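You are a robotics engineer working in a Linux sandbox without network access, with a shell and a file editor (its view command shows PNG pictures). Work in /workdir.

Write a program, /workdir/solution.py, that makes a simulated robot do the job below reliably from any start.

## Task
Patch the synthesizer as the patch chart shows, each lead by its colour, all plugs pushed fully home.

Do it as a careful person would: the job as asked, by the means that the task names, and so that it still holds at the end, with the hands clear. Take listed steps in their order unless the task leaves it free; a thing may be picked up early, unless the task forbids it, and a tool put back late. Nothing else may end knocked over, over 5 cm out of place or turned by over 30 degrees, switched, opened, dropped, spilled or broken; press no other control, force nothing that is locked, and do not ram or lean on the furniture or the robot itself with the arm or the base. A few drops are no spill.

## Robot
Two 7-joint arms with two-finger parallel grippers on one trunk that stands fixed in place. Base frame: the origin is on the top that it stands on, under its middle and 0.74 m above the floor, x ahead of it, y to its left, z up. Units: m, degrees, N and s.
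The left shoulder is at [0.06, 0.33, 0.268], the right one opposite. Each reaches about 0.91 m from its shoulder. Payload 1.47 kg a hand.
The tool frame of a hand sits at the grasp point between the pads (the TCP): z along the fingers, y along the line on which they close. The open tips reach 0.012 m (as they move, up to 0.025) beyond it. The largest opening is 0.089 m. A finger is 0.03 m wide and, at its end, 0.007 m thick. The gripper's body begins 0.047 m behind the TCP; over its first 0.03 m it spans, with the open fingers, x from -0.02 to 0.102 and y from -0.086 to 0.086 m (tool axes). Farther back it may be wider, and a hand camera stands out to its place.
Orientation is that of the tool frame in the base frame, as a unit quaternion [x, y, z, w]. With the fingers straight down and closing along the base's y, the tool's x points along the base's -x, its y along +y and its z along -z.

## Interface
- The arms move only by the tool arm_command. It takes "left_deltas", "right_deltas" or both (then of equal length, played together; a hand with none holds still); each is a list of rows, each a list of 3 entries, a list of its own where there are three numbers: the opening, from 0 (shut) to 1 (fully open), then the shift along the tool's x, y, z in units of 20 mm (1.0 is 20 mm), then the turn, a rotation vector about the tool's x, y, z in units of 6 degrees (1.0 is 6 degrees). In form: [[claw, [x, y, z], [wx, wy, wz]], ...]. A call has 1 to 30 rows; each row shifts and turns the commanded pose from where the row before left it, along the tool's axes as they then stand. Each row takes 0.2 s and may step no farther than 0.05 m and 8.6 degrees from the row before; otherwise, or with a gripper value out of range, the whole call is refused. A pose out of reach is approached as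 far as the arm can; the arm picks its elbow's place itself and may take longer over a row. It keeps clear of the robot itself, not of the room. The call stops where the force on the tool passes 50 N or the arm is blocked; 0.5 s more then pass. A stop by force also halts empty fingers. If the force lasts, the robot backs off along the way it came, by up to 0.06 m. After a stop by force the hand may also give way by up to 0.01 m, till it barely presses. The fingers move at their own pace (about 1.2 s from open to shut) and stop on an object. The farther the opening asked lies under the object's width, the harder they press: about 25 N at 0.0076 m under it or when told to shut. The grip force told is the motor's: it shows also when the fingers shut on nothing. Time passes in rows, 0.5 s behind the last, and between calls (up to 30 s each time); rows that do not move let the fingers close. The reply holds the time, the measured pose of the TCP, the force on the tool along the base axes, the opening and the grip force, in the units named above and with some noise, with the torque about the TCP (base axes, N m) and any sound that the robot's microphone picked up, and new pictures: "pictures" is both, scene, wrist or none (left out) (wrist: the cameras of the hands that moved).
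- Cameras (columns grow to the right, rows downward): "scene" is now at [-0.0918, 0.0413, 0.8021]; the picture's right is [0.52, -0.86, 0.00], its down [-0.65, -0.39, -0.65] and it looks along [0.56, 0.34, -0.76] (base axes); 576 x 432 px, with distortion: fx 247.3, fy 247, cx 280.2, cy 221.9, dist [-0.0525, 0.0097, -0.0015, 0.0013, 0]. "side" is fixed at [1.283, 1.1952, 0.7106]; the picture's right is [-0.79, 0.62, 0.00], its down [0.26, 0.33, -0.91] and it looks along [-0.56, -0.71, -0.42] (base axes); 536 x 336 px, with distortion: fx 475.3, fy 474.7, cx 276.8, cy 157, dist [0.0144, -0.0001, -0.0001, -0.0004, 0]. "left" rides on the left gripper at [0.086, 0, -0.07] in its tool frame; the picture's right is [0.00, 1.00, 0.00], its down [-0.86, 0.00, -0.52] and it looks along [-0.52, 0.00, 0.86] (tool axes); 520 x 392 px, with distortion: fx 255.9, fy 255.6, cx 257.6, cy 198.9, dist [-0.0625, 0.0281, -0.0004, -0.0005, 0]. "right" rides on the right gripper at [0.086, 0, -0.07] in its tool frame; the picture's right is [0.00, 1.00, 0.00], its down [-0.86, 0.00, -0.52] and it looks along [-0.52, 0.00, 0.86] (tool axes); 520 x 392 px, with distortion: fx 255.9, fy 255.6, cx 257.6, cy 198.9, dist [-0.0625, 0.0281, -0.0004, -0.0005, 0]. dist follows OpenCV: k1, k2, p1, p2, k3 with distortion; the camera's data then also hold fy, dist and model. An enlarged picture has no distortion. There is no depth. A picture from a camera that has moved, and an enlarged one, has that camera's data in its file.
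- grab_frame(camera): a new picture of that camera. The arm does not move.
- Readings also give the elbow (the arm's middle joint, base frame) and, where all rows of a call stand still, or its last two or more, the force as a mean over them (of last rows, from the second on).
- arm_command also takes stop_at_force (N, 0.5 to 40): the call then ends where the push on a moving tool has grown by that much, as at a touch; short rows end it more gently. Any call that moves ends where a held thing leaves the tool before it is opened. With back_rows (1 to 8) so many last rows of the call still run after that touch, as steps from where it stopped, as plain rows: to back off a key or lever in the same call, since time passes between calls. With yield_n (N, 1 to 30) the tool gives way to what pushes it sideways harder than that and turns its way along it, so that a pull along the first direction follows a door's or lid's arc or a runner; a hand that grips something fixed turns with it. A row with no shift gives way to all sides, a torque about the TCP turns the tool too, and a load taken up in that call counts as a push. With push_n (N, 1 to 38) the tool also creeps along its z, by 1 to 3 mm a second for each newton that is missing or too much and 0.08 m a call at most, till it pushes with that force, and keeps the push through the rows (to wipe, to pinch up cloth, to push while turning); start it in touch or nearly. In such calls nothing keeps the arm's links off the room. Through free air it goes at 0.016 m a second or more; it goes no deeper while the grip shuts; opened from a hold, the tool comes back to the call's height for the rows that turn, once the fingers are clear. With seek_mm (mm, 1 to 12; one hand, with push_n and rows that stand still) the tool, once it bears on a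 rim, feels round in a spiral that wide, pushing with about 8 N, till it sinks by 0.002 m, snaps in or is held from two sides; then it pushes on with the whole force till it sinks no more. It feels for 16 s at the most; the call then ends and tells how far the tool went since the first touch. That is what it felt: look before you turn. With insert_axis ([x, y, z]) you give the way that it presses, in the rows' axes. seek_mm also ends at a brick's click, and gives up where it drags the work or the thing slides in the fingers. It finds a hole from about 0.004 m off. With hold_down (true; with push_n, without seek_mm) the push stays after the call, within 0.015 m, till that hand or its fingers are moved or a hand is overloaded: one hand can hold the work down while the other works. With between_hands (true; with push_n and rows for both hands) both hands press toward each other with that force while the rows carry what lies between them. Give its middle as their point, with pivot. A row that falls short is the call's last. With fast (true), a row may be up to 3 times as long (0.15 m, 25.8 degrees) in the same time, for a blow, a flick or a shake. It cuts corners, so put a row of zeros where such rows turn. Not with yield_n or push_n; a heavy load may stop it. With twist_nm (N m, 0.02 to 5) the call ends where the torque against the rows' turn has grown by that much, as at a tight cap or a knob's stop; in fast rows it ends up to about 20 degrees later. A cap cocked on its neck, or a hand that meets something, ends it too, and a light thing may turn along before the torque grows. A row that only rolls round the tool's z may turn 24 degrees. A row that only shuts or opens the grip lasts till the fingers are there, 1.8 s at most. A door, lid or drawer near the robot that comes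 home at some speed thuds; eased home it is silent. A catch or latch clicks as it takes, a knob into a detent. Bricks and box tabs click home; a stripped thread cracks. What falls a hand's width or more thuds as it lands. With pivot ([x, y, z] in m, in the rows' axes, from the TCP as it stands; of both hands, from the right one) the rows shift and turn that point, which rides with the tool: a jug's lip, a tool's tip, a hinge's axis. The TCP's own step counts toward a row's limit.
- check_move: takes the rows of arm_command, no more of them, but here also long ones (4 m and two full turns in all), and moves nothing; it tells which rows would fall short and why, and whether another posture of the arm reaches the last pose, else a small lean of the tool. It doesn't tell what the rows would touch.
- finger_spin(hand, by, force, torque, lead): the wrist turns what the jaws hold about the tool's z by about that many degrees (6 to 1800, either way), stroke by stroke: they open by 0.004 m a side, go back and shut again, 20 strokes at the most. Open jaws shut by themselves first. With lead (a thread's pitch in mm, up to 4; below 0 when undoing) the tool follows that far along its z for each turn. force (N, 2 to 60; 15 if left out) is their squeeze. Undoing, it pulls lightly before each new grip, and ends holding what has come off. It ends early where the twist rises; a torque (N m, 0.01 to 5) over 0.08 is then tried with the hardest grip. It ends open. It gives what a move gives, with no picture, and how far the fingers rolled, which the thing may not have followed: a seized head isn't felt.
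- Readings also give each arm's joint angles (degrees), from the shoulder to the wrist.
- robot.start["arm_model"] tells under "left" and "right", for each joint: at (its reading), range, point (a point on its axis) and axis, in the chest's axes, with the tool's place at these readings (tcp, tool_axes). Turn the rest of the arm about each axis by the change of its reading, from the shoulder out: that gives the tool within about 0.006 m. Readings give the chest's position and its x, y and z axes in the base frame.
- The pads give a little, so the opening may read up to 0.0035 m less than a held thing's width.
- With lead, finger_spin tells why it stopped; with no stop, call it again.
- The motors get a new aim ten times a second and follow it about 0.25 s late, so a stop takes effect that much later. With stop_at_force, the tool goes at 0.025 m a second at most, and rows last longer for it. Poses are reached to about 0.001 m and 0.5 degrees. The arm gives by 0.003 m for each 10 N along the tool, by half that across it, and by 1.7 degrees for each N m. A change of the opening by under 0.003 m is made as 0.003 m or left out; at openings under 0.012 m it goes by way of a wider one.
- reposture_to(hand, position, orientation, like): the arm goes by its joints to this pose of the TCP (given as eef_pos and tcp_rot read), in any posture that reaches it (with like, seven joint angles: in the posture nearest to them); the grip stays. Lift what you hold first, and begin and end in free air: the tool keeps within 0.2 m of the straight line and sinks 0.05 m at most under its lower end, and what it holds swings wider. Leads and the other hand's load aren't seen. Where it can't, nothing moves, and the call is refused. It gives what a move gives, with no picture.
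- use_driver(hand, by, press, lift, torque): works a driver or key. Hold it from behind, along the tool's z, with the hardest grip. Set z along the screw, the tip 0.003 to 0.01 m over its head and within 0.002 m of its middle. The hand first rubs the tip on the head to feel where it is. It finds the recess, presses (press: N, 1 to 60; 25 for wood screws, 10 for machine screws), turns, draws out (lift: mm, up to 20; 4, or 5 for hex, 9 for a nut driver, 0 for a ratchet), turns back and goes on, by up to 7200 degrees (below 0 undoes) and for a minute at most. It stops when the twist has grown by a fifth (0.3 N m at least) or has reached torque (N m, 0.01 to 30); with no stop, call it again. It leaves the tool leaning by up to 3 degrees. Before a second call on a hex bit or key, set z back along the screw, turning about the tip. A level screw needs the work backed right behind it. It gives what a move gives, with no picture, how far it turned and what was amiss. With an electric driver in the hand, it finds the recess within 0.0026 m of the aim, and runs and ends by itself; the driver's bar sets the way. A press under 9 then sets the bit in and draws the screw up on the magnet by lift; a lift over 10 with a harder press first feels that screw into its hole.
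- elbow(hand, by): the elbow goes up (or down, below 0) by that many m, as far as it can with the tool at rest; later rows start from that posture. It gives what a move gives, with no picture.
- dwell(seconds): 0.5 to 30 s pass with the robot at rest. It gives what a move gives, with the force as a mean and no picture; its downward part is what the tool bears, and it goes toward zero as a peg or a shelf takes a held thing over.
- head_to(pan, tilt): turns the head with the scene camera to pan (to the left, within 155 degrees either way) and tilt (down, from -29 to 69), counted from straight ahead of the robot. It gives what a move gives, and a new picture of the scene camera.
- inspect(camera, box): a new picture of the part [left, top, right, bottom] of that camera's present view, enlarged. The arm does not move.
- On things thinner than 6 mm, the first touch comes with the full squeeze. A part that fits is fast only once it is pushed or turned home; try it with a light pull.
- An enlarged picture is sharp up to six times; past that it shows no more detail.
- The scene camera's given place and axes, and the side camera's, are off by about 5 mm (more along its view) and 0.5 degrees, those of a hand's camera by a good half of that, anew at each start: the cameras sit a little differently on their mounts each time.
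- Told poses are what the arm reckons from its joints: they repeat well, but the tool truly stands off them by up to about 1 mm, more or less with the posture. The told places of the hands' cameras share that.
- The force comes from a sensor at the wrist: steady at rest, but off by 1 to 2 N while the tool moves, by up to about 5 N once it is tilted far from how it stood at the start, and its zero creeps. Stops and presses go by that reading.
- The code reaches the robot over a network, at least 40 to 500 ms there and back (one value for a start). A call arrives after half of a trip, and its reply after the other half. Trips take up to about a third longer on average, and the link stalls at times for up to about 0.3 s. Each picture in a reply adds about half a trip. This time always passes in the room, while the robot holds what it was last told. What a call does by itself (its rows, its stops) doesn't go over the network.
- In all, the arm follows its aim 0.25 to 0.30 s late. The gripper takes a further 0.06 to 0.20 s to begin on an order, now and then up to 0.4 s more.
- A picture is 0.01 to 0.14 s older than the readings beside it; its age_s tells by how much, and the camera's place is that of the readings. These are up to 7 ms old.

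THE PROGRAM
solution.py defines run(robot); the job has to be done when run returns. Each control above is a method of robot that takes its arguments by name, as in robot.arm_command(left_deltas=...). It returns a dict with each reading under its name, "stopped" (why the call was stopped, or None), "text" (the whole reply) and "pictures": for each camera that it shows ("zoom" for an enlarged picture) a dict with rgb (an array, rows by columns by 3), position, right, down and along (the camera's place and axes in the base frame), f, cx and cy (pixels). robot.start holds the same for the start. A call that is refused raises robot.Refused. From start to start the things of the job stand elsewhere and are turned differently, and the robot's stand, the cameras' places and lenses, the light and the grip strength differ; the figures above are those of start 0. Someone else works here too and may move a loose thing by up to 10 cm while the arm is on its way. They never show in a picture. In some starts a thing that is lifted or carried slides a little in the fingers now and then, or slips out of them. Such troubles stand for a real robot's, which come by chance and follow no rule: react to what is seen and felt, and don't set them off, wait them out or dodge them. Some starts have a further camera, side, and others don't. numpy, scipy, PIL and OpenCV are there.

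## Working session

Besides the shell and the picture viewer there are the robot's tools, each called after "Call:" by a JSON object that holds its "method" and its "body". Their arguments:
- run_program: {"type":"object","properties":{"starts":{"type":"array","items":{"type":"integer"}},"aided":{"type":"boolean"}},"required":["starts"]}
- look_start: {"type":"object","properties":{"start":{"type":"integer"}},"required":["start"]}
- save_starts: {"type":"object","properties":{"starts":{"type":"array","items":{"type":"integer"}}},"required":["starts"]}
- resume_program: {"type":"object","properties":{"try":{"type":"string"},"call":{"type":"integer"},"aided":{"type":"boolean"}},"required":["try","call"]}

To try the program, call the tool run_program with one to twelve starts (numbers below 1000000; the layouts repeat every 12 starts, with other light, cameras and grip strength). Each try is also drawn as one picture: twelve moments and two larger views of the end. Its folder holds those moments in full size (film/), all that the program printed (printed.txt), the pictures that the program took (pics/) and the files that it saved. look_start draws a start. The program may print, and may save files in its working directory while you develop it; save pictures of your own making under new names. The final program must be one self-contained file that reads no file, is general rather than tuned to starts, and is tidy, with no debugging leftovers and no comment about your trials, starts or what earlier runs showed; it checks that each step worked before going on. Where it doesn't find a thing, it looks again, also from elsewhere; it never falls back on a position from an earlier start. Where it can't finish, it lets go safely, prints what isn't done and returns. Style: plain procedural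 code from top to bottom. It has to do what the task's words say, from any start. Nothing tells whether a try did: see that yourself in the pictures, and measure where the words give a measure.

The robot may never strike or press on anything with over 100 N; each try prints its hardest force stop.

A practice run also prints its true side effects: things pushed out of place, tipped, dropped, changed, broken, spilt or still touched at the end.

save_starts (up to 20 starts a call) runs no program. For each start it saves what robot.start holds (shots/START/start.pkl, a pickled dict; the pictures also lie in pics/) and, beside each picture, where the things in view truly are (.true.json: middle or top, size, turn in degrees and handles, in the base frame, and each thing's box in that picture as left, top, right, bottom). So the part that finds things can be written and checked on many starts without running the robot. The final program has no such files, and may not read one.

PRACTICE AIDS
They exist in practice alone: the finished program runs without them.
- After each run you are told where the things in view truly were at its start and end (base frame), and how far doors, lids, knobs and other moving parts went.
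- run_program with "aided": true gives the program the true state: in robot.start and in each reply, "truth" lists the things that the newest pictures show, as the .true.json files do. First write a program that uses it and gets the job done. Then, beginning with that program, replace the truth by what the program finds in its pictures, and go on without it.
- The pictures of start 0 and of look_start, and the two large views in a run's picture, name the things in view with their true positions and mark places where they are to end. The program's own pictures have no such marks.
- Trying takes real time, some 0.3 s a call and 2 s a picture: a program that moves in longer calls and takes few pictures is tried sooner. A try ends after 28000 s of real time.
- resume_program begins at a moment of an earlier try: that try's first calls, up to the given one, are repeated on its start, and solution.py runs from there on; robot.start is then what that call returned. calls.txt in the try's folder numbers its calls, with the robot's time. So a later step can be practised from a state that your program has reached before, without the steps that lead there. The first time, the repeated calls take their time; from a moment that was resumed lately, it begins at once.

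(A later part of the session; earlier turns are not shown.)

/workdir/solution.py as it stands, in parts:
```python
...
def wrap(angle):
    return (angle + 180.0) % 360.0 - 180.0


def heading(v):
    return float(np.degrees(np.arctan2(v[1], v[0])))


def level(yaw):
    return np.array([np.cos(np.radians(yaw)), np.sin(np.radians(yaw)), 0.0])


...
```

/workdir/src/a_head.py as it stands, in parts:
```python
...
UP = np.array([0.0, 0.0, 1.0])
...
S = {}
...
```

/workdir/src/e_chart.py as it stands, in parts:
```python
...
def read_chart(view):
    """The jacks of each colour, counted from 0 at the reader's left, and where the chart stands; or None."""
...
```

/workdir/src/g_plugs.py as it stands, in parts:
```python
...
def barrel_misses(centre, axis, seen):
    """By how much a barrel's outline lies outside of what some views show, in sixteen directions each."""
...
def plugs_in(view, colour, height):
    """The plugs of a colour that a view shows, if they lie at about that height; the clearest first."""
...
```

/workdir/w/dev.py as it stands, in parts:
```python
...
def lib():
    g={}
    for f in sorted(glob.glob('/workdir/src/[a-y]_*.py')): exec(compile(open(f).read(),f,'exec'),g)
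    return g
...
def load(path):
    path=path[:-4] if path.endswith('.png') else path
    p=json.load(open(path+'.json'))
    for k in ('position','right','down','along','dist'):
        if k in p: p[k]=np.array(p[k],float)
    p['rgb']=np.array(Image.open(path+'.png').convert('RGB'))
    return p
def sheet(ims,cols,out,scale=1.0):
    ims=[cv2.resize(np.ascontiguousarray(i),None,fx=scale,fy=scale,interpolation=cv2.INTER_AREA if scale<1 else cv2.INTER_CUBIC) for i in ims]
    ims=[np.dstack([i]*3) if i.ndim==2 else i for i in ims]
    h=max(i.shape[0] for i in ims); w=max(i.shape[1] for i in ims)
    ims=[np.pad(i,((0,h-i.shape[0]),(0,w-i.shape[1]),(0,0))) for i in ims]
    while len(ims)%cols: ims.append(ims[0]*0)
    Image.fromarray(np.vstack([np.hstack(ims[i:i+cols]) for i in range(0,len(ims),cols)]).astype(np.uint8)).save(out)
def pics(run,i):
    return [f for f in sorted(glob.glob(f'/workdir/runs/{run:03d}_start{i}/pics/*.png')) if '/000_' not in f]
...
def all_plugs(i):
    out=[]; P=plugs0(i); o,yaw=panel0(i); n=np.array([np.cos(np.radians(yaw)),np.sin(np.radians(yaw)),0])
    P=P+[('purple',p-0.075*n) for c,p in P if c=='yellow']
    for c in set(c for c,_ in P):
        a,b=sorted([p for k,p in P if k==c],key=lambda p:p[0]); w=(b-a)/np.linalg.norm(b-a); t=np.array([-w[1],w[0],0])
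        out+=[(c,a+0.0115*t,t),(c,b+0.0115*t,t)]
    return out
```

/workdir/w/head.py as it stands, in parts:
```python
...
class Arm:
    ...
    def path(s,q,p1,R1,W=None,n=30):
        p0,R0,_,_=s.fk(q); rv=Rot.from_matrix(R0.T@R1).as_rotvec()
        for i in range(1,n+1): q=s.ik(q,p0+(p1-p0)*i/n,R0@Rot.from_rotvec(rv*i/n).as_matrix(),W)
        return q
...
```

View /workdir/w/a.png

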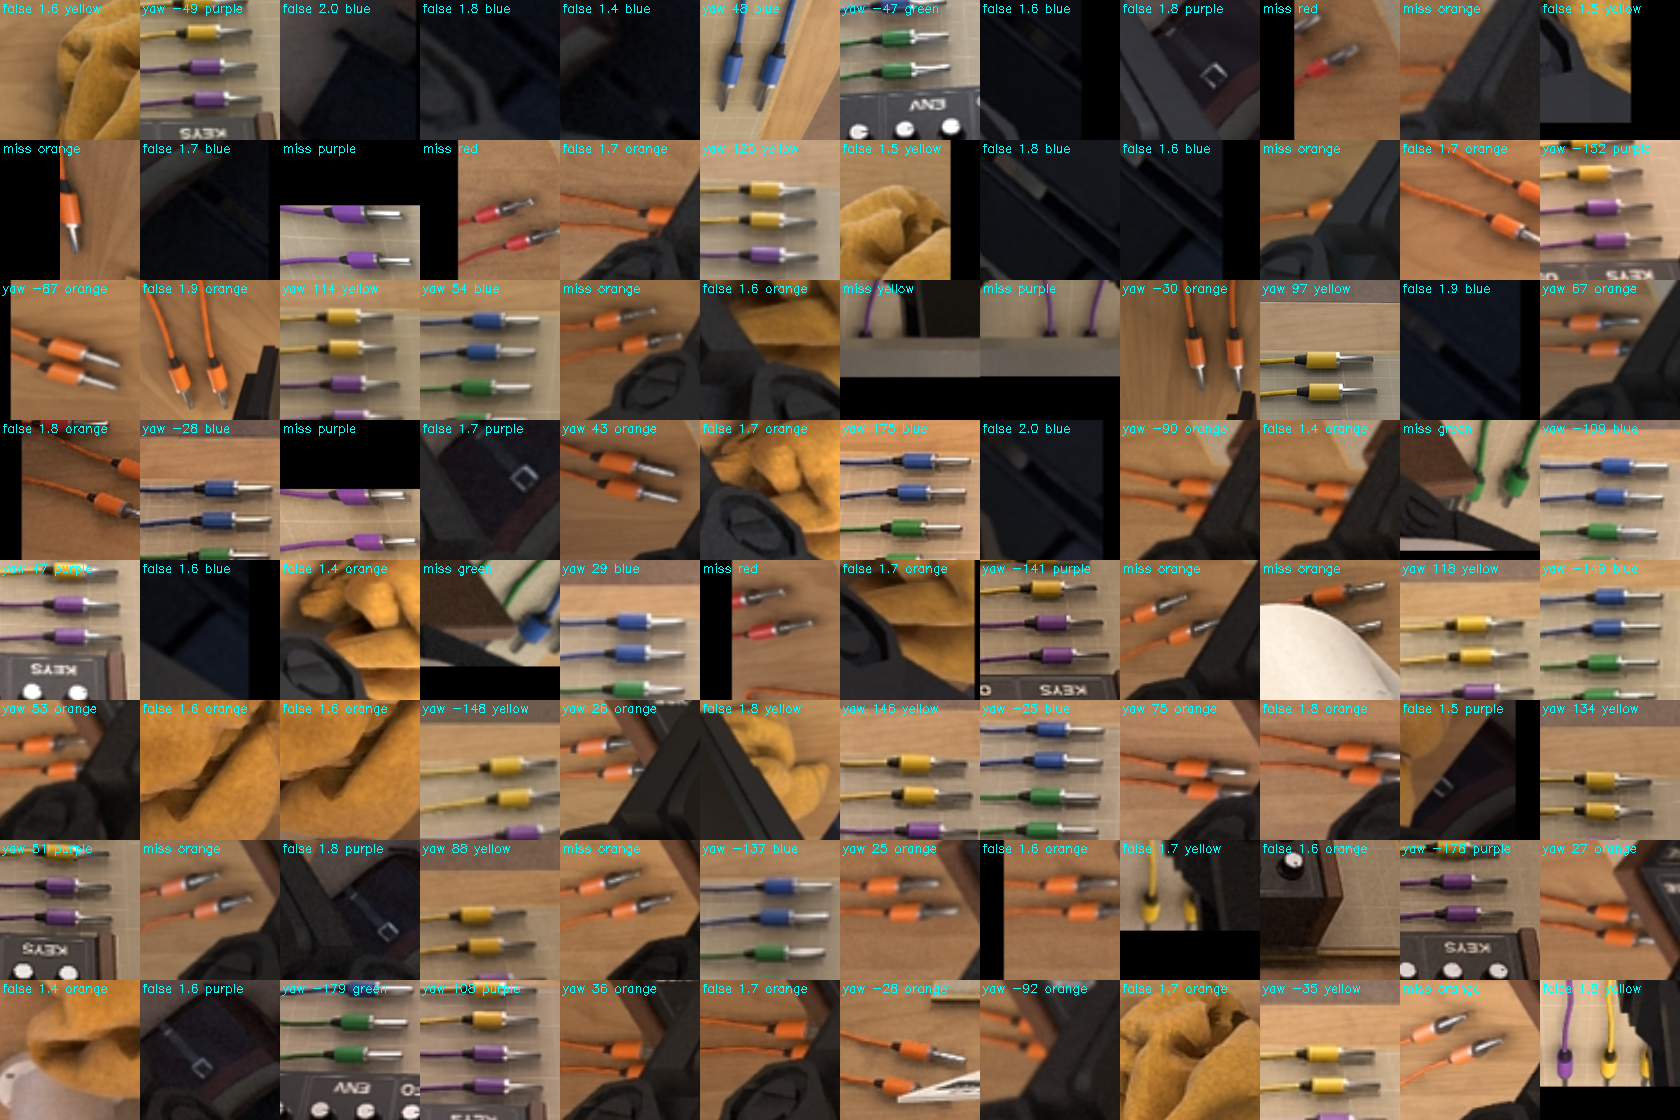

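```bash
cd /workdir; cat > w/t18.py <<'E'
import sys; sys.path.insert(0,'w')
from dev import *
g=lib(); L=[]; g['log']=lambda *a: L.append(a); globals().update(g)
ims=[]; D=[]
for s in range(108,120):
    P=pics(11,s); T=all_plugs(s); S['chart']=read_chart(load(P[11]))[1]
    for c,i in (('green',13),('red',17),('orange',21)):
        p,t=max([(p,t) for k,p,t in T if k==c],key=lambda a:a[0][0])
        seen=[]
        for j in (i,i+2):
            v=load(P[j]); f=min(plugs_in(v,c,p[2]),key=lambda f:np.linalg.norm(f['centre']-p)); seen+=f['seen']
        def cost(x):
            g['BARREL_RADIUS']=x[5]; g['BARREL_END']=x[6]
            return barrel_misses(x[:3],level(x[3])*np.cos(np.radians(x[4]))+UP*np.sin(np.radians(x[4])),seen)/0.0002
        r=least_squares(cost,np.r_[p,heading(t),0,0.007,0.0125],x_scale=[1e-3]*3+[3,3,1e-3,1e-3]); x=r.x
        D.append(np.r_[(x[:3]-p)@np.array([t,np.cross(UP,t),UP]).T*1e3,wrap(x[3]-heading(t)),x[4],x[5:]*1e3,np.sqrt(np.mean(r.fun**2))*0.2]); 
        if s<112: print(s,c,D[-1].round(2))
        if s in(108,110):
          for v,o in seen:
            im=v['rgb'].copy(); im[o[:,1],o[:,0]]=(0,255,255); x0,y0=o.mean(0).astype(int); ims.append(im[max(0,y0-100):y0+100,x0-70:x0+70])
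        g['BARREL_RADIUS']=0.007; g['BARREL_END']=0.0125
print(np.mean(D,0),np.std(D,0)); sheet(ims,6,'w/a.png',2)
E
python3 w/t18.py
```

```text
108 green [ 2.38  0.48  4.66 -0.19  3.29  6.66 10.7   0.54]
108 red [ 3.26  0.87  5.79 -2.04  5.75  6.46 10.66  0.47]
108 orange [ 2.04  0.2   4.1  -0.1   1.9   7.08 10.43  0.42]
109 green [ 2.05 -0.23  2.59  0.12  3.43  6.71 10.68  0.47]
109 red [ 6.54  1.67  7.56 -6.55 77.01  7.84  0.25  3.9 ]
109 orange [-0.89  1.11 -1.47  0.71  2.46  6.4  11.39  0.98]
110 green [-2.35  0.06  3.56  0.21  3.03  6.6  10.4   0.38]
110 red [-0.27  1.05  7.5   1.34 15.56  5.9  11.53  0.64]
110 orange [-2.42 -1.43  3.61  0.48  0.78  7.04 10.55  0.11]
111 green [ 2.64  2.02  3.42  0.44  4.29  6.73 10.7   0.44]
111 red [ 2.2   3.96  4.24  1.41  8.92  5.02 11.67  0.26]
111 orange [ 1.84  3.95  2.83  1.94 -5.1   4.66 11.22  0.36]
[-0.552  -0.2529  1.3486  0.1515  6.5866  6.6194 10.7607  0.5499] [ 3.0204  2.0126  4.2889  1.6191 14.7724  0.5976  2.8968  0.6954]
```

View /workdir/w/a.png

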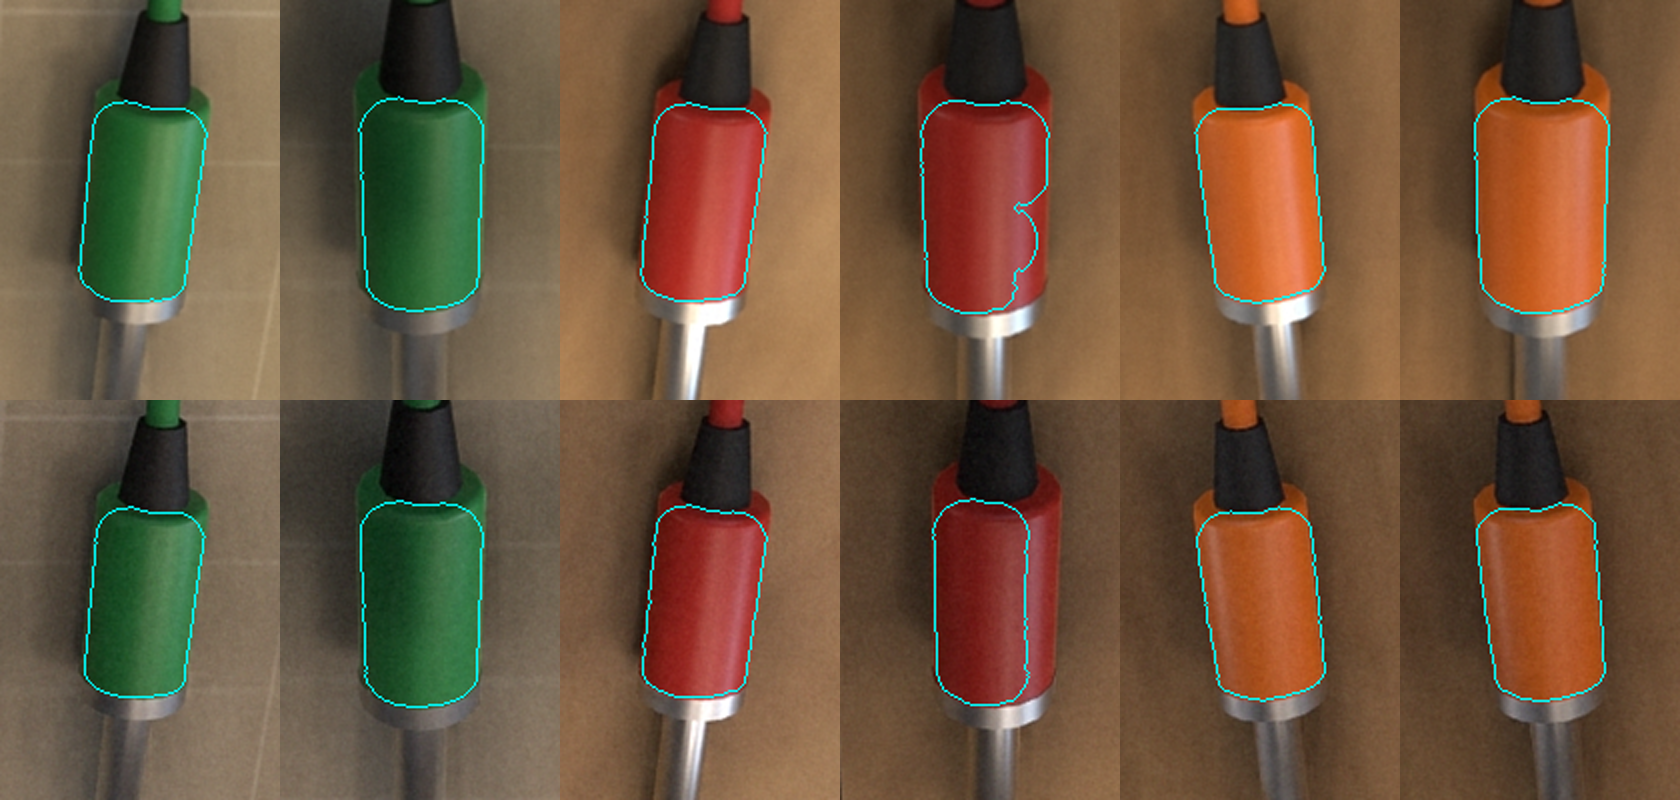

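```bash
cd /workdir && ls . src w runs && cat build.py && cat src/a_head.py src/b_arm.py src/c_move.py
```

```text
.:
build.py
pics
runs
shots
solution.py
src
start0
w

runs:
002_start0
003_start0
004_start0
005_start0
006_start0
007_start0
008_start0
008_start12
008_start24
009_start0
009_start1
009_start10
009_start11
009_start2
009_start3
009_start4
009_start5
009_start6
009_start7
009_start8
009_start9
010_start0
010_start3
011_start108
011_start109
011_start110
011_start111
011_start112
011_start113
011_start114
011_start115
011_start116
011_start117
011_start118
011_start119

src:
a_head.py
b_arm.py
c_move.py
d_cam.py
e_chart.py
f_panel.py
g_plugs.py
y_dev.py

w:
a.png
b.png
base.py
cam.py
dev.py
e1.py
e2.py
e3.py
exp.py
head.py
kin.py
m.py
mont.py
s1.py
scene0.png
scene1.png
scene2.png
side0.png
side1.png
side2.png
t1.py
t10.py
t11.py
t12.py
t13.py
t14.py
t15.py
t16.py
t17.py
t18.py
t2.py
t3.py
t4.py
t5.py
t6.py
t7.py
t8.py
t9.py
import sys,glob,re
main=sys.argv[1] if len(sys.argv)>1 and sys.argv[1].endswith('.py') else 'src/z_main.py'
text=''.join(open(f).read() for f in sorted(glob.glob('src/[a-y]_*.py')))+open(main).read()
if 'final' in sys.argv:
    text=''.join(l for l in text.splitlines(True) if '#DEV' not in l)
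    text=re.sub(r'\n{4,}','\n\n\n',text).rstrip()+'\n'
compile(text,'solution.py','exec')
open('solution.py','w').write(text); print(len(text.splitlines()),'lines')
"""Patch the synthesizer as its patch chart shows.

A hand camera reads the chart and finds the jacks. Each lead is then taken
plug by plug: one hand sets the plug in its jack and pushes it home while the
other one braces the synthesizer from behind. Lengths are in metres, angles in
degrees and forces in newtons.
"""
import cv2
import numpy as np
from scipy.optimize import least_squares
from scipy.spatial.transform import Rotation

HANDS = ("left", "right")
SIDE = {"left": 1.0, "right": -1.0}
OTHER = {"left": "right", "right": "left"}
UP = np.array([0.0, 0.0, 1.0])
STILL = [0.0, 0.0, 0.0]

# The hand.
FULL_OPENING = 0.089
FINGER_TIP = 0.025
FINGER_THICKNESS = 0.007
FINGER_CORNER = (0.015, 0.0444, 0.012)
LEAST_CLEARANCE = 0.016

# The synthesizer. Places on it are given along the row of jacks, out from the panel and up.
JACKS = 14
PITCH = 0.034
JACK_HEIGHT = 0.0465
CASE_DEPTH = 0.110
KNOB_HEIGHT = 0.098
KNOB_ROWS = (-0.045, -0.085)
MAT_HEIGHT = 0.012

# The chart, from the middle of its row of dots.
DOT_HEIGHT = 0.19
CHART_MARGIN = 0.2
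CHART_WIDTH = 0.42
CHART_SLOPE = (0.135, -0.267)
CHART_TOP = (-0.036, 0.077)

# A plug, along its axis from the middle of its barrel; the cable leaves on the plus side.
BARREL_RADIUS = 0.007
BARREL_END = 0.0125
COLLAR = -0.0155
PIN_TIP = -0.0455

# For each colour: its range of hues, the channel that is strong in it, the one that is weak, and
# by what share of the brightness they differ at least.
COLOURS = {"red": (-20, 12, 0, 1, 0.46), "orange": (12, 32, 0, 1, 0.37), "yellow": (33, 65, 1, 2, 0.36),
           "green": (80, 170, 1, 0, 0.20), "blue": (195, 248, 2, 0, 0.30), "purple": (252, 330, 2, 1, 0.20)}

# What is known so far: the last readings, the arms, the chart, the panel and the leads.
S = {}


class Setback(Exception):
    """A step did not work out and has to be tried anew."""


# ---------------------------------------------------------------- arm geometry

def unit(v):
    return np.asarray(v, float) / np.linalg.norm(v)


def wrap(angle):
    return (angle + 180.0) % 360.0 - 180.0


def heading(v):
    return float(np.degrees(np.arctan2(v[1], v[0])))


def level(yaw):
    return np.array([np.cos(np.radians(yaw)), np.sin(np.radians(yaw)), 0.0])


def turn(vector):
    """The matrix of a rotation vector given in degrees."""
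    return cv2.Rodrigues(np.radians(np.asarray(vector, float)))[0]


def turn_between(start, end):
    """The rotation vector, in degrees and in the axes of start, that leads to end."""
    return Rotation.from_matrix(start.T @ end).as_rotvec(degrees=True)


def tool_down(yaw, tilt=0.0, roll=0.0):
    """Fingers down, the camera's side toward yaw; tilt swings them away from it, roll to its left."""
    return turn([0, 0, yaw]) @ np.diag([1.0, -1.0, -1.0]) @ turn([0, -tilt, 0]) @ turn([roll, 0, 0])


def load_arm(start, hand):
    model = start["arm_model"][hand]
    chest = np.array(start["chest position"])
    return {"at": np.array(model["at"]), "range": np.array(model["range"]),
            "points": np.array(model["point"]) + chest,
            "axes": np.array([unit(a) for a in model["axis"]]),
            "tcp": np.array(model["tcp"]) + chest,
            "tool": Rotation.from_matrix(np.array(model["tool_axes"]).T).as_matrix(),
            "flipped": model["at"][0] < -30.0}


def forward(hand, joints):
    """The tool's place and axes, and a point on and the direction of each joint's axis."""
    arm = S["arms"][hand]
    R, shift, points, axes = np.eye(3), np.zeros(3), [], []
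    for point, axis, angle in zip(arm["points"], arm["axes"], joints - arm["at"]):
        points.append(R @ point + shift)
        axes.append(R @ axis)
        step = turn(axis * angle)
        shift = shift + R @ (point - step @ point)
        R = R @ step
    return R @ arm["tcp"] + shift, R @ arm["tool"], np.array(points), np.array(axes)


def settle(hand, joints, p, R, first=0):
    """Joint angles for a pose by least motion of the joints from `first` on, or None."""
    joints = np.array(joints, float)
    for _ in range(25):
        here, now, points, axes = forward(hand, joints)
        error = np.r_[p - here, 0.3 * Rotation.from_matrix(R @ now.T).as_rotvec()]
        if np.abs(error).max() < 2e-4:
            return joints
        J = np.vstack([np.cross(axes, here - points).T, 0.3 * axes.T])[:, first:]
        step = np.degrees(J.T @ np.linalg.solve(J @ J.T + 2e-5 * np.eye(6), error))
        joints[first:] += step / max(1.0, np.abs(step).max() / 20.0)
    return None


def within_range(hand, joints):
    limits = S["arms"][hand]["range"]
    return bool(np.minimum(joints - limits[:, 0], limits[:, 1] - joints).min() > 7.0 and joints[3] > 40.0)


def follow(hand, joints, p, R):
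    """The posture that straight rows from a posture to a pose end in, or None."""
    start, turned = forward(hand, joints)[:2]
    vector = turn_between(turned, R)
    steps = int(1 + max(np.linalg.norm(p - start) / 0.04, np.linalg.norm(vector) / 12.0))
    for share in np.arange(1, steps + 1) / steps:
        joints = settle(hand, joints, start + (p - start) * share, turned @ turn(vector * share))
        if joints is None or not within_range(hand, joints):
            return None
    return joints


def postures(hand, p, R):
    """Elbow-up postures for a pose, the most usual first; near the shoulder the wrist may fold under."""
    arm = S["arms"][hand]
    offset = p - 0.25 * R[:, 2] - arm["points"][0]
    bearing = -SIDE[hand] * heading(offset)
    if np.linalg.norm(offset) > 0.72:
        return
    seeds = [(10.0, 105.0, 0.0, 60.0)]
    if np.linalg.norm(offset) < 0.36:
        seeds = [(-20.0, 155.0, -20.0, 35.0), (-5.0, 155.0, 160.0, -25.0), (-5.0, 155.0, -160.0, -25.0)]
    for lean, elbow, twist, wrist in seeds:
        for shoulder in (50.0, 42.0, 60.0, 34.0, 70.0, 82.0, 100.0):
            joints = np.array([shoulder, lean, bearing - shoulder, elbow, twist, wrist, 0.0])
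            joints[6] = SIDE[hand] * wrap(heading(R[:, 0]) - heading(forward(hand, joints)[1][:, 0]))
            joints = settle(hand, joints, p, R, first=1)
            if joints is None:
                continue
            if arm["flipped"]:
                joints[:3] = joints[0] - 180.0, -joints[1], joints[2] + 180.0
            joints[[2, 4, 6]] = wrap(joints[[2, 4, 6]])
            if within_range(hand, joints) and forward(hand, joints)[2][3][2] > 0.33:
                yield joints


def arm_balls(hand, joints):
    """Rows of x, y, z and radius that roughly fill the arm and the hand's body."""
    p, R, points, axes = forward(hand, joints)
    upper, bulge = -SIDE[hand] * axes[2], -SIDE[hand] * axes[1]
    balls = [np.r_[points[1] + upper * s, 0.053] for s in (0.06, 0.11, 0.16, 0.22, 0.28)]
    balls += [np.r_[points[1] + bulge * b + upper * s, 0.066]
              for b, s in ((0.09, 0.0), (0.09, 0.05), (0.09, 0.105), (0.045, 0.13))]
    balls += [np.r_[points[3] + (points[5] - points[3]) * s, 0.065] for s in (0, 0.25, 0.5, 0.75, 1)]
    balls += [np.r_[p - R[:, 2] * s, r] for s, r in ((0.085, 0.042), (0.14, 0.042), (0.22, 0.052))]
    balls.append(np.r_[p + R @ [0.086, 0.0, -0.07], 0.025])
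    return np.array(balls)


def clearance(hand, joints, other=None):
    """How far a posture keeps from the chart and from the other arm."""
    balls = arm_balls(hand, joints)
    others = arm_balls(OTHER[hand], joints_now(OTHER[hand]) if other is None else other)
    gaps = np.linalg.norm(balls[:, None, :3] - others[:, :3], axis=2) - balls[:, 3:] - others[:, 3]
    if "chart" not in S:
        return float(gaps.min())
    corner, across, slope = S["chart"]
    away = balls[:, :3] - corner
    for side in (across, slope):
        away -= np.clip(away @ side / (side @ side), 0, 1)[:, None] * side
    return float(min(gaps.min(), (np.linalg.norm(away, axis=1) - balls[:, 3]).min()))


def best_posture(hand, p, R, other=None):
    """A posture for a pose that keeps well clear, or None."""
    best, widest = None, LEAST_CLEARANCE
    for joints in postures(hand, np.asarray(p, float), R):
        clear = clearance(hand, joints, other)
        if clear > 0.03:
            return joints
        if clear > widest:
            best, widest = joints, clear
    return best


# ---------------------------------------------------------------- moving

def call(control, **arguments):
    reply = getattr(S["robot"], control)(**arguments)
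    if "left_eef_pos" in reply:
        S["now"] = reply
    trace(control, arguments, reply)  #DEV
    return reply


def pose(hand):
    return (np.array(S["now"][hand + "_eef_pos"]),
            Rotation.from_quat(S["now"][hand + "_tcp_rot"]).as_matrix())


def joints_now(hand):
    return np.array(S["now"][hand + "_joint angles"])


def force(hand):
    return np.array(S["now"][hand + "_contact_force"])


def grip_width(hand):
    return S["now"][hand + "_grip_width"]


def row(hand, shift=STILL, spin=STILL):
    """One row from a shift in metres and a turn in degrees, both in the tool's axes."""
    return [S["claw"][hand], [float(v) / 0.02 for v in shift], [float(v) / 6.0 for v in spin]]


def play(hand, rows, **options):
    for first in range(0, len(rows), 30):
        reply = call("arm_command", **{hand + "_deltas": rows[first:first + 30]}, **options)
        if reply["stopped"]:
            break
    return reply


def set_grip(hand, width):
    S["claw"][hand] = float(width) / FULL_OPENING
    return play(hand, [row(hand)])


def glide(hand, p, R=None, step=0.04, **options):
    """Move the tool along a straight line."""
    here, now = pose(hand)
    vector = np.zeros(3) if R is None else turn_between(now, R)
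    count = int(1 + max(np.linalg.norm(p - here) / step, np.linalg.norm(vector) / 8.0))
    rows = []
    for _ in range(count):
        rows.append(row(hand, now.T @ (p - here) / count, vector / count))
        now = now @ turn(vector / count)
    return play(hand, rows, **options)


def rise(hand, height):
    here = pose(hand)[0]
    if here[2] < height - 0.005:
        glide(hand, np.array([here[0], here[1], height]))


def swing(hand, joints):
    """Go to a posture by the joints; both ends have to be in free air."""
    p, R = forward(hand, joints)[:2]
    try:
        call("reposture_to", hand=hand, position=[float(v) for v in p],
             orientation=[float(v) for v in Rotation.from_matrix(R).as_quat()],
             like=[float(v) for v in joints])
    except S["robot"].Refused as refusal:
        raise Setback(f"the {hand} arm finds no way: {refusal}")
    if np.linalg.norm(pose(hand)[0] - p) > 0.01:
        raise Setback(f"the {hand} arm did not get there")


def go(hand, p, R):
    joints = best_posture(hand, p, R)
    if joints is None:
        raise Setback(f"a place is out of the {hand} arm's reach")
    swing(hand, joints)


def park(hand):
    joints = S["arms"][hand]["rest"]
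    if np.abs(joints_now(hand) - joints).max() > 10.0:
        rise(hand, 0.17)
        swing(hand, joints)


def wake(robot):
    S.clear()
    S.update(robot=robot, now=robot.start, claw={hand: 1.0 for hand in HANDS},
             arms={hand: load_arm(robot.start, hand) for hand in HANDS})
    for hand in HANDS:
        place = np.array([0.42, 0.46 * SIDE[hand], 0.30])
        S["arms"][hand]["rest"] = next(postures(hand, place, tool_down(0.0)))
```

```bash
cd /workdir && cat src/d_cam.py src/e_chart.py src/f_panel.py src/y_dev.py
```

```text
# ---------------------------------------------------------------- cameras

def photo(camera):
    return call("grab_frame", camera=camera)["pictures"][camera]


def close_up(camera, view, points, margin=10):
    """An enlarged picture of what a camera's present view shows round some places."""
    height, width = view["rgb"].shape[:2]
    pixels = project(view, np.array(points))
    low, high = pixels.min(axis=0) - margin, pixels.max(axis=0) + margin
    size = np.array([width, height]) * np.clip(((high - low) / [width, height]).max(), 1 / 6, 1)
    corner = np.clip((low + high - size) / 2, 0, [width, height] - size)
    box = [int(v) for v in np.r_[corner, corner + size]]
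    return call("inspect", camera=camera, box=box)["pictures"]["zoom"]


def optics(view):
    matrix = np.array([[view["f"], 0, view["cx"]], [0, view.get("fy", view["f"]), view["cy"]], [0, 0, 1.0]])
    axes = np.array([view["right"], view["down"], view["along"]], float)
    return matrix, np.array(view.get("dist", np.zeros(5)), float), axes


def project(view, points):
    """The pixels of places; those behind or far beside the camera fall outside the picture."""
    matrix, (k1, k2, p1, p2, k3), axes = optics(view)
    seen = (points - view["position"]) @ axes.T
    depth = np.maximum(seen[..., 2], 1e-4)
    x, y = np.clip(seen[..., 0] / depth, -2, 2), np.clip(seen[..., 1] / depth, -2, 2)
    r = x * x + y * y
    gain = 1 + r * (k1 + r * (k2 + r * k3))
    u = x * gain + 2 * p1 * x * y + p2 * (r + 2 * x * x)
    v = y * gain + p1 * (r + 2 * y * y) + 2 * p2 * x * y
    return np.stack([u * matrix[0, 0] + matrix[0, 2], v * matrix[1, 1] + matrix[1, 2]], axis=-1)


def rays(view, pixels):
    matrix, dist, axes = optics(view)
    flat = cv2.undistortPoints(np.array(pixels, float).reshape(-1, 1, 2), matrix, dist).reshape(-1, 2)
    ways = np.c_[flat, np.ones(len(flat))] @ axes
    return ways / np.linalg.norm(ways, axis=1, keepdims=True)


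def at_height(view, pixels, height):
    ways = rays(view, pixels)
    return view["position"] + ways * ((height - view["position"][2]) / ways[:, 2:])


def sample(view, image, points, outside=0):
    """The values of an image of a view at a two-dimensional array of places."""
    pixels = project(view, points).astype(np.float32)
    return cv2.remap(image, pixels[..., 0], pixels[..., 1], cv2.INTER_LINEAR,
                     borderMode=cv2.BORDER_CONSTANT, borderValue=outside)


def grid(origin, across, along, us, vs):
    return origin + np.asarray(us)[None, :, None] * across + np.asarray(vs)[:, None, None] * along


def grey(view):
    return cv2.cvtColor(view["rgb"], cv2.COLOR_RGB2GRAY).astype(np.float32)


def morph(image, how, width, height=None):
    if height is None:
        return cv2.morphologyEx(image, how, cv2.getStructuringElement(cv2.MORPH_ELLIPSE, (width, width)))
    return cv2.morphologyEx(image, how, np.ones((height, width), np.uint8))


def outlines(mask):
    found = cv2.findContours(mask.astype(np.uint8), cv2.RETR_EXTERNAL, cv2.CHAIN_APPROX_NONE)[0]
    return sorted(found, key=cv2.contourArea, reverse=True)


# ---------------------------------------------------------------- colours and the chart

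def purity(view, colour):
    """How strongly each pixel shows a colour, counted from the least that will do."""
    if "smooth" not in view:
        view["smooth"] = cv2.GaussianBlur(view["rgb"].astype(np.float32), (0, 0), 0.8)
        view["hue"], view["saturation"], view["value"] = cv2.split(cv2.cvtColor(view["smooth"], cv2.COLOR_RGB2HSV))
    low, high, strong, weak, least = COLOURS[colour]
    share = (view["smooth"][..., strong] - view["smooth"][..., weak]) / (view["value"] + 12.0)
    return np.where((view["hue"] - low) % 360 < high - low, share, 0) - np.float32(least)


def patches(view, mask, height, thinnest, thickest):
    """The outline and middle of each part of a mask whose half width, at a height, lies in a range."""
    rows, columns = mask.shape
    corners = rays(view, [[0, 0], [columns, 0], [0, rows], [columns, rows]])
    dip = cv2.resize(np.float32(-corners[:, 2] / (corners @ view["along"])).reshape(2, 2), (256, 256))
    dip = cv2.resize(dip[64:192, 64:192], (columns, rows))
    pixel = (view["position"][2] - height) / np.maximum(dip, 0.05) / view["f"]
    thickness = cv2.distanceTransform(mask.astype(np.uint8), cv2.DIST_L2, 5) * pixel
    found = []
    for core in outlines(thickness > thinnest)[:20]:
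        inside = cv2.drawContours(np.zeros(mask.shape, np.uint8), [core], -1, 1, -1)
        if thickness[inside > 0].max() < thickest:
            reach = int(thinnest / pixel[inside > 0].mean() + 1.5)
            outline = outlines(morph(inside, cv2.MORPH_DILATE, 2 * reach + 1) & mask)[0][:, 0]
            found.append((outline, at_height(view, np.argwhere(inside).mean(axis=0)[::-1], height)[0]))
    return found


def chart_dots(view):
    """The colour and place of each dot on the chart's dark drawing of the panel."""
    pale = view["rgb"].min(axis=2).astype(np.float32)
    white = np.percentile(pale, 97)
    ring = np.array([level(a) * [0.016, 0.012, 0.0] for a in range(0, 360, 20)])
    dots = []
    for colour in COLOURS:
        for _, place in patches(view, purity(view, colour) > 0, DOT_HEIGHT, 0.003, 0.009):
            around = (place + ring)[None]
            if np.mean(sample(view, view["value"], around, 255) < 0.5 * white) > 0.45:
                dots.append((colour, place))
    return dots


def best_line(places, width):
    """Which places lie on the line that passes most of them, and its middle and its direction to the left."""
    lines = [np.abs(np.cross(places - a, unit(b - a))[:, 2]) < width
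             for i, a in enumerate(places) for b in places[:i] if np.linalg.norm(b - a) > 0]
    chosen = max(lines, key=np.sum)
    middle = places[chosen].mean(axis=0)
    along = np.linalg.svd(places[chosen] - middle)[2][0]
    return chosen, middle, along * np.sign(along[1])


def read_chart(view):
    """The jacks of each colour, counted from 0 at the reader's left, and where the chart stands; or None."""
    dots = chart_dots(view)
    if len(dots) < 4:
        return None
    chosen, middle, along = best_line(np.array([place for _, place in dots]), 0.004)
    out = np.cross(along, UP)
    steps = np.arange(-0.4, 0.4, 0.001)
    pale = view["rgb"].min(axis=2).astype(np.float32)
    profile = sample(view, pale, grid(middle, along, out, steps, [0.0]))
    paper = steps[morph(profile, cv2.MORPH_OPEN, 5, 1)[0] > 0.5 * np.percentile(pale, 97)]
    if not (paper < 0).any() or not (paper > 0).any():
        return None
    first, last = paper[paper < 0].max(), paper[paper > 0].min()
    middle = middle + along * (first + last) / 2
    pitch = (last - first) / (JACKS + 2 * CHART_MARGIN)
    chart = {}
    for (colour, place), on_line in zip(dots, chosen):
        number = (place - middle) @ along / pitch + (JACKS - 1) / 2
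        if on_line and -0.5 < number < JACKS - 0.5:
            if abs(number - round(number)) > 0.3:
                return None
            chart.setdefault(colour, set()).add(int(round(number)))
    if set(chart) != set(COLOURS) or any(len(jacks) != 2 for jacks in chart.values()):
        return None
    top = middle - along * CHART_WIDTH / 2 + out * CHART_TOP[0] + UP * CHART_TOP[1]
    log("chart", last - first, top, [round(float((p - middle) @ along / pitch + 6.5), 2) for (_, p), c in zip(dots, chosen) if c])  #DEV
    return ({colour: sorted(jacks) for colour, jacks in chart.items()},
            (top, along * CHART_WIDTH, out * CHART_SLOPE[0] + UP * CHART_SLOPE[1]))


# ---------------------------------------------------------------- finding the synthesizer

def on_panel(along, out, height, panel=None):
    """A place given from the first jack along the row, out from the panel and up from the table."""
    origin, yaw = panel or S["panel"]
    return origin + along * level(yaw + 90.0) + out * level(yaw) + height * UP


def from_panel(place):
    origin, yaw = S["panel"]
    return (place - origin) @ np.array([level(yaw + 90.0), level(yaw), UP]).T


def find_case(view):
    """The panel's place and yaw from the two rows of pale knobs on top of the case, or None."""
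    cell, count = PITCH / 17, 620
    steps = (np.arange(count) - count / 2) * cell
    centre = np.array([0.42, 0.0, KNOB_HEIGHT])
    places = grid(centre, level(90.0), level(0.0), steps, steps)
    pale = sample(view, view["rgb"].min(axis=2).astype(np.float32), places, 255)
    bright = cv2.GaussianBlur(sample(view, view["rgb"].max(axis=2).astype(np.float32), places, 255), (0, 0), 1.0)
    ring = np.zeros((19, 19), np.float32)
    cv2.circle(ring, (9, 9), 8, 1.0, 2)
    around = cv2.filter2D(bright, -1, ring / ring.sum())
    knobs = np.clip(cv2.GaussianBlur(pale, (0, 0), 1.6) / (around + 12.0) - 1.0, 0.0, 0.5).astype(np.float32)
    gap = round((KNOB_ROWS[0] - KNOB_ROWS[1]) / cell)
    best = (0.0,)
    for yaw in np.arange(-45.0, 45.1, 1.0):
        turned = cv2.warpAffine(knobs, cv2.getRotationMatrix2D((count / 2, count / 2), -yaw, 1.0), (count, count))
        pairs = turned[gap:] + turned[:-gap]
        score = sum(pairs[:, 17 * k:count - 17 * (JACKS - 1 - k)] for k in range(JACKS))
        out, along = np.unravel_index(np.argmax(score), score.shape)
        if score[out, along] > best[0]:
            rivals = score[out, max(along - 19, 0):along + 20].copy()
            rivals[max(min(along, 19) - 8, 0):min(along, 19) + 9] = 0.0
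            best = (score[out, along], rivals.max(), yaw, steps[along], steps[out] - KNOB_ROWS[1])
    log("case", np.array(best))  #DEV
    if best[0] < 4.0 or best[0] - best[1] < 0.2:
        return None
    return on_panel(best[3], best[4], -KNOB_HEIGHT, (centre, best[2])), float(best[2])


def nut_picture(cell):
    """What the pale nut round a jack's dark hole looks like."""
    half = round(0.009 / cell)
    along, up = np.meshgrid(*[np.arange(-half, half + 1) * cell] * 2)
    radius = np.hypot(along, up)
    return cv2.GaussianBlur(np.float32((radius > 0.0039) & (radius < 0.0064)), (0, 0), 0.0005 / cell)


def jack_sightings(view, panel):
    """The number and pixel of each empty jack that a view shows near where it is expected."""
    cell = 0.0003
    nut = nut_picture(cell)
    steps = np.arange(-80, 81) * cell
    image = grey(view)
    rows, columns = image.shape
    found = {}
    for jack in range(-1, JACKS + 1):
        expected = on_panel(jack * PITCH, 0.0, JACK_HEIGHT, panel)
        pixel = project(view, expected)
        if 0 < pixel[0] < columns and 0 < pixel[1] < rows:
            places = grid(expected, level(panel[1] + 90.0), UP, steps, steps)
            match = cv2.matchTemplate(sample(view, image, places), nut, cv2.TM_CCOEFF_NORMED)
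            _, likeness, _, (column, line) = cv2.minMaxLoc(match)
            if likeness > 0.72:
                found[jack] = project(view, places[line + len(nut) // 2, column + len(nut) // 2])
    return found


def fit_panel(view, panel):
    """The panel's place and yaw from the jacks in a view, starting from a rough one; or None."""
    found = jack_sightings(view, panel)
    if len(found) < 3:
        return None
    jacks, pixels = np.array(list(found)), np.array(list(found.values()))
    pixel = np.linalg.norm(on_panel(jacks.mean() * PITCH, 0.0, JACK_HEIGHT, panel) - view["position"]) / view["f"]

    def misses(guess):
        places = on_panel(jacks[:, None] * PITCH, 0.0, JACK_HEIGHT, (guess[:3], guess[3]))
        return (project(view, places) - pixels) * pixel

    def cost(guess):
        return np.r_[misses(guess).ravel() / 0.0003, guess[2] / 0.003]

    fitted = np.r_[panel[0], panel[1]]
    for loss in ("soft_l1", "cauchy"):
        fitted = least_squares(cost, fitted, loss=loss, x_scale=[0.001, 0.001, 0.001, 0.3]).x
    good = np.linalg.norm(misses(fitted), axis=1) < 0.001
    log("panel", fitted, [(int(j), *np.round(m * 1e3, 1).tolist()) for j, m in zip(jacks, misses(fitted))])  #DEV
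    if good.sum() < max(3, 0.6 * len(found)) or abs(fitted[2]) > 0.01:
        return None
    miscount = int(JACKS in jacks[good]) - int(-1 in jacks[good])
    return fitted[:3] + miscount * PITCH * level(fitted[3] + 90.0), float(fitted[3])


def log(*a):  #DEV
    with open("log.txt", "a") as f:  #DEV
        print("%6.1f" % S["now"]["time"], *[np.round(v, 4).tolist() if isinstance(v, (np.ndarray, float)) else v for v in a], file=f)  #DEV
def trace(control, arguments, reply):  #DEV
    S["calls"] = S.get("calls", 0) + 1  #DEV
    S["shots"] = S.get("shots", 0) + len(reply.get("pictures", {}))  #DEV
    notes = [l for l in reply.get("text", "").split("\n") if not l.startswith(("left_", "right_", "chest", "head pan", "time", "hardest", "taken")) and "joints allow" not in l]  #DEV
    hand = arguments.get("hand") or ("left" if "left_deltas" in arguments else "right" if "right_deltas" in arguments else None)  #DEV
    if hand:  #DEV
        log("   #%d" % S["calls"], control[:3], hand[0].upper(), reply[hand + "_eef_pos"], [int(v) for v in reply[hand + "_joint angles"]], "F", reply[hand + "_contact_force"], reply[hand + "_grip_width"], reply["stopped"] or "", notes or "")  #DEV
    elif control != "check_move":  #DEV
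        log("   #%d" % S["calls"], control, arguments.get("camera", ""), "pic", S["shots"] - 1)  #DEV
```

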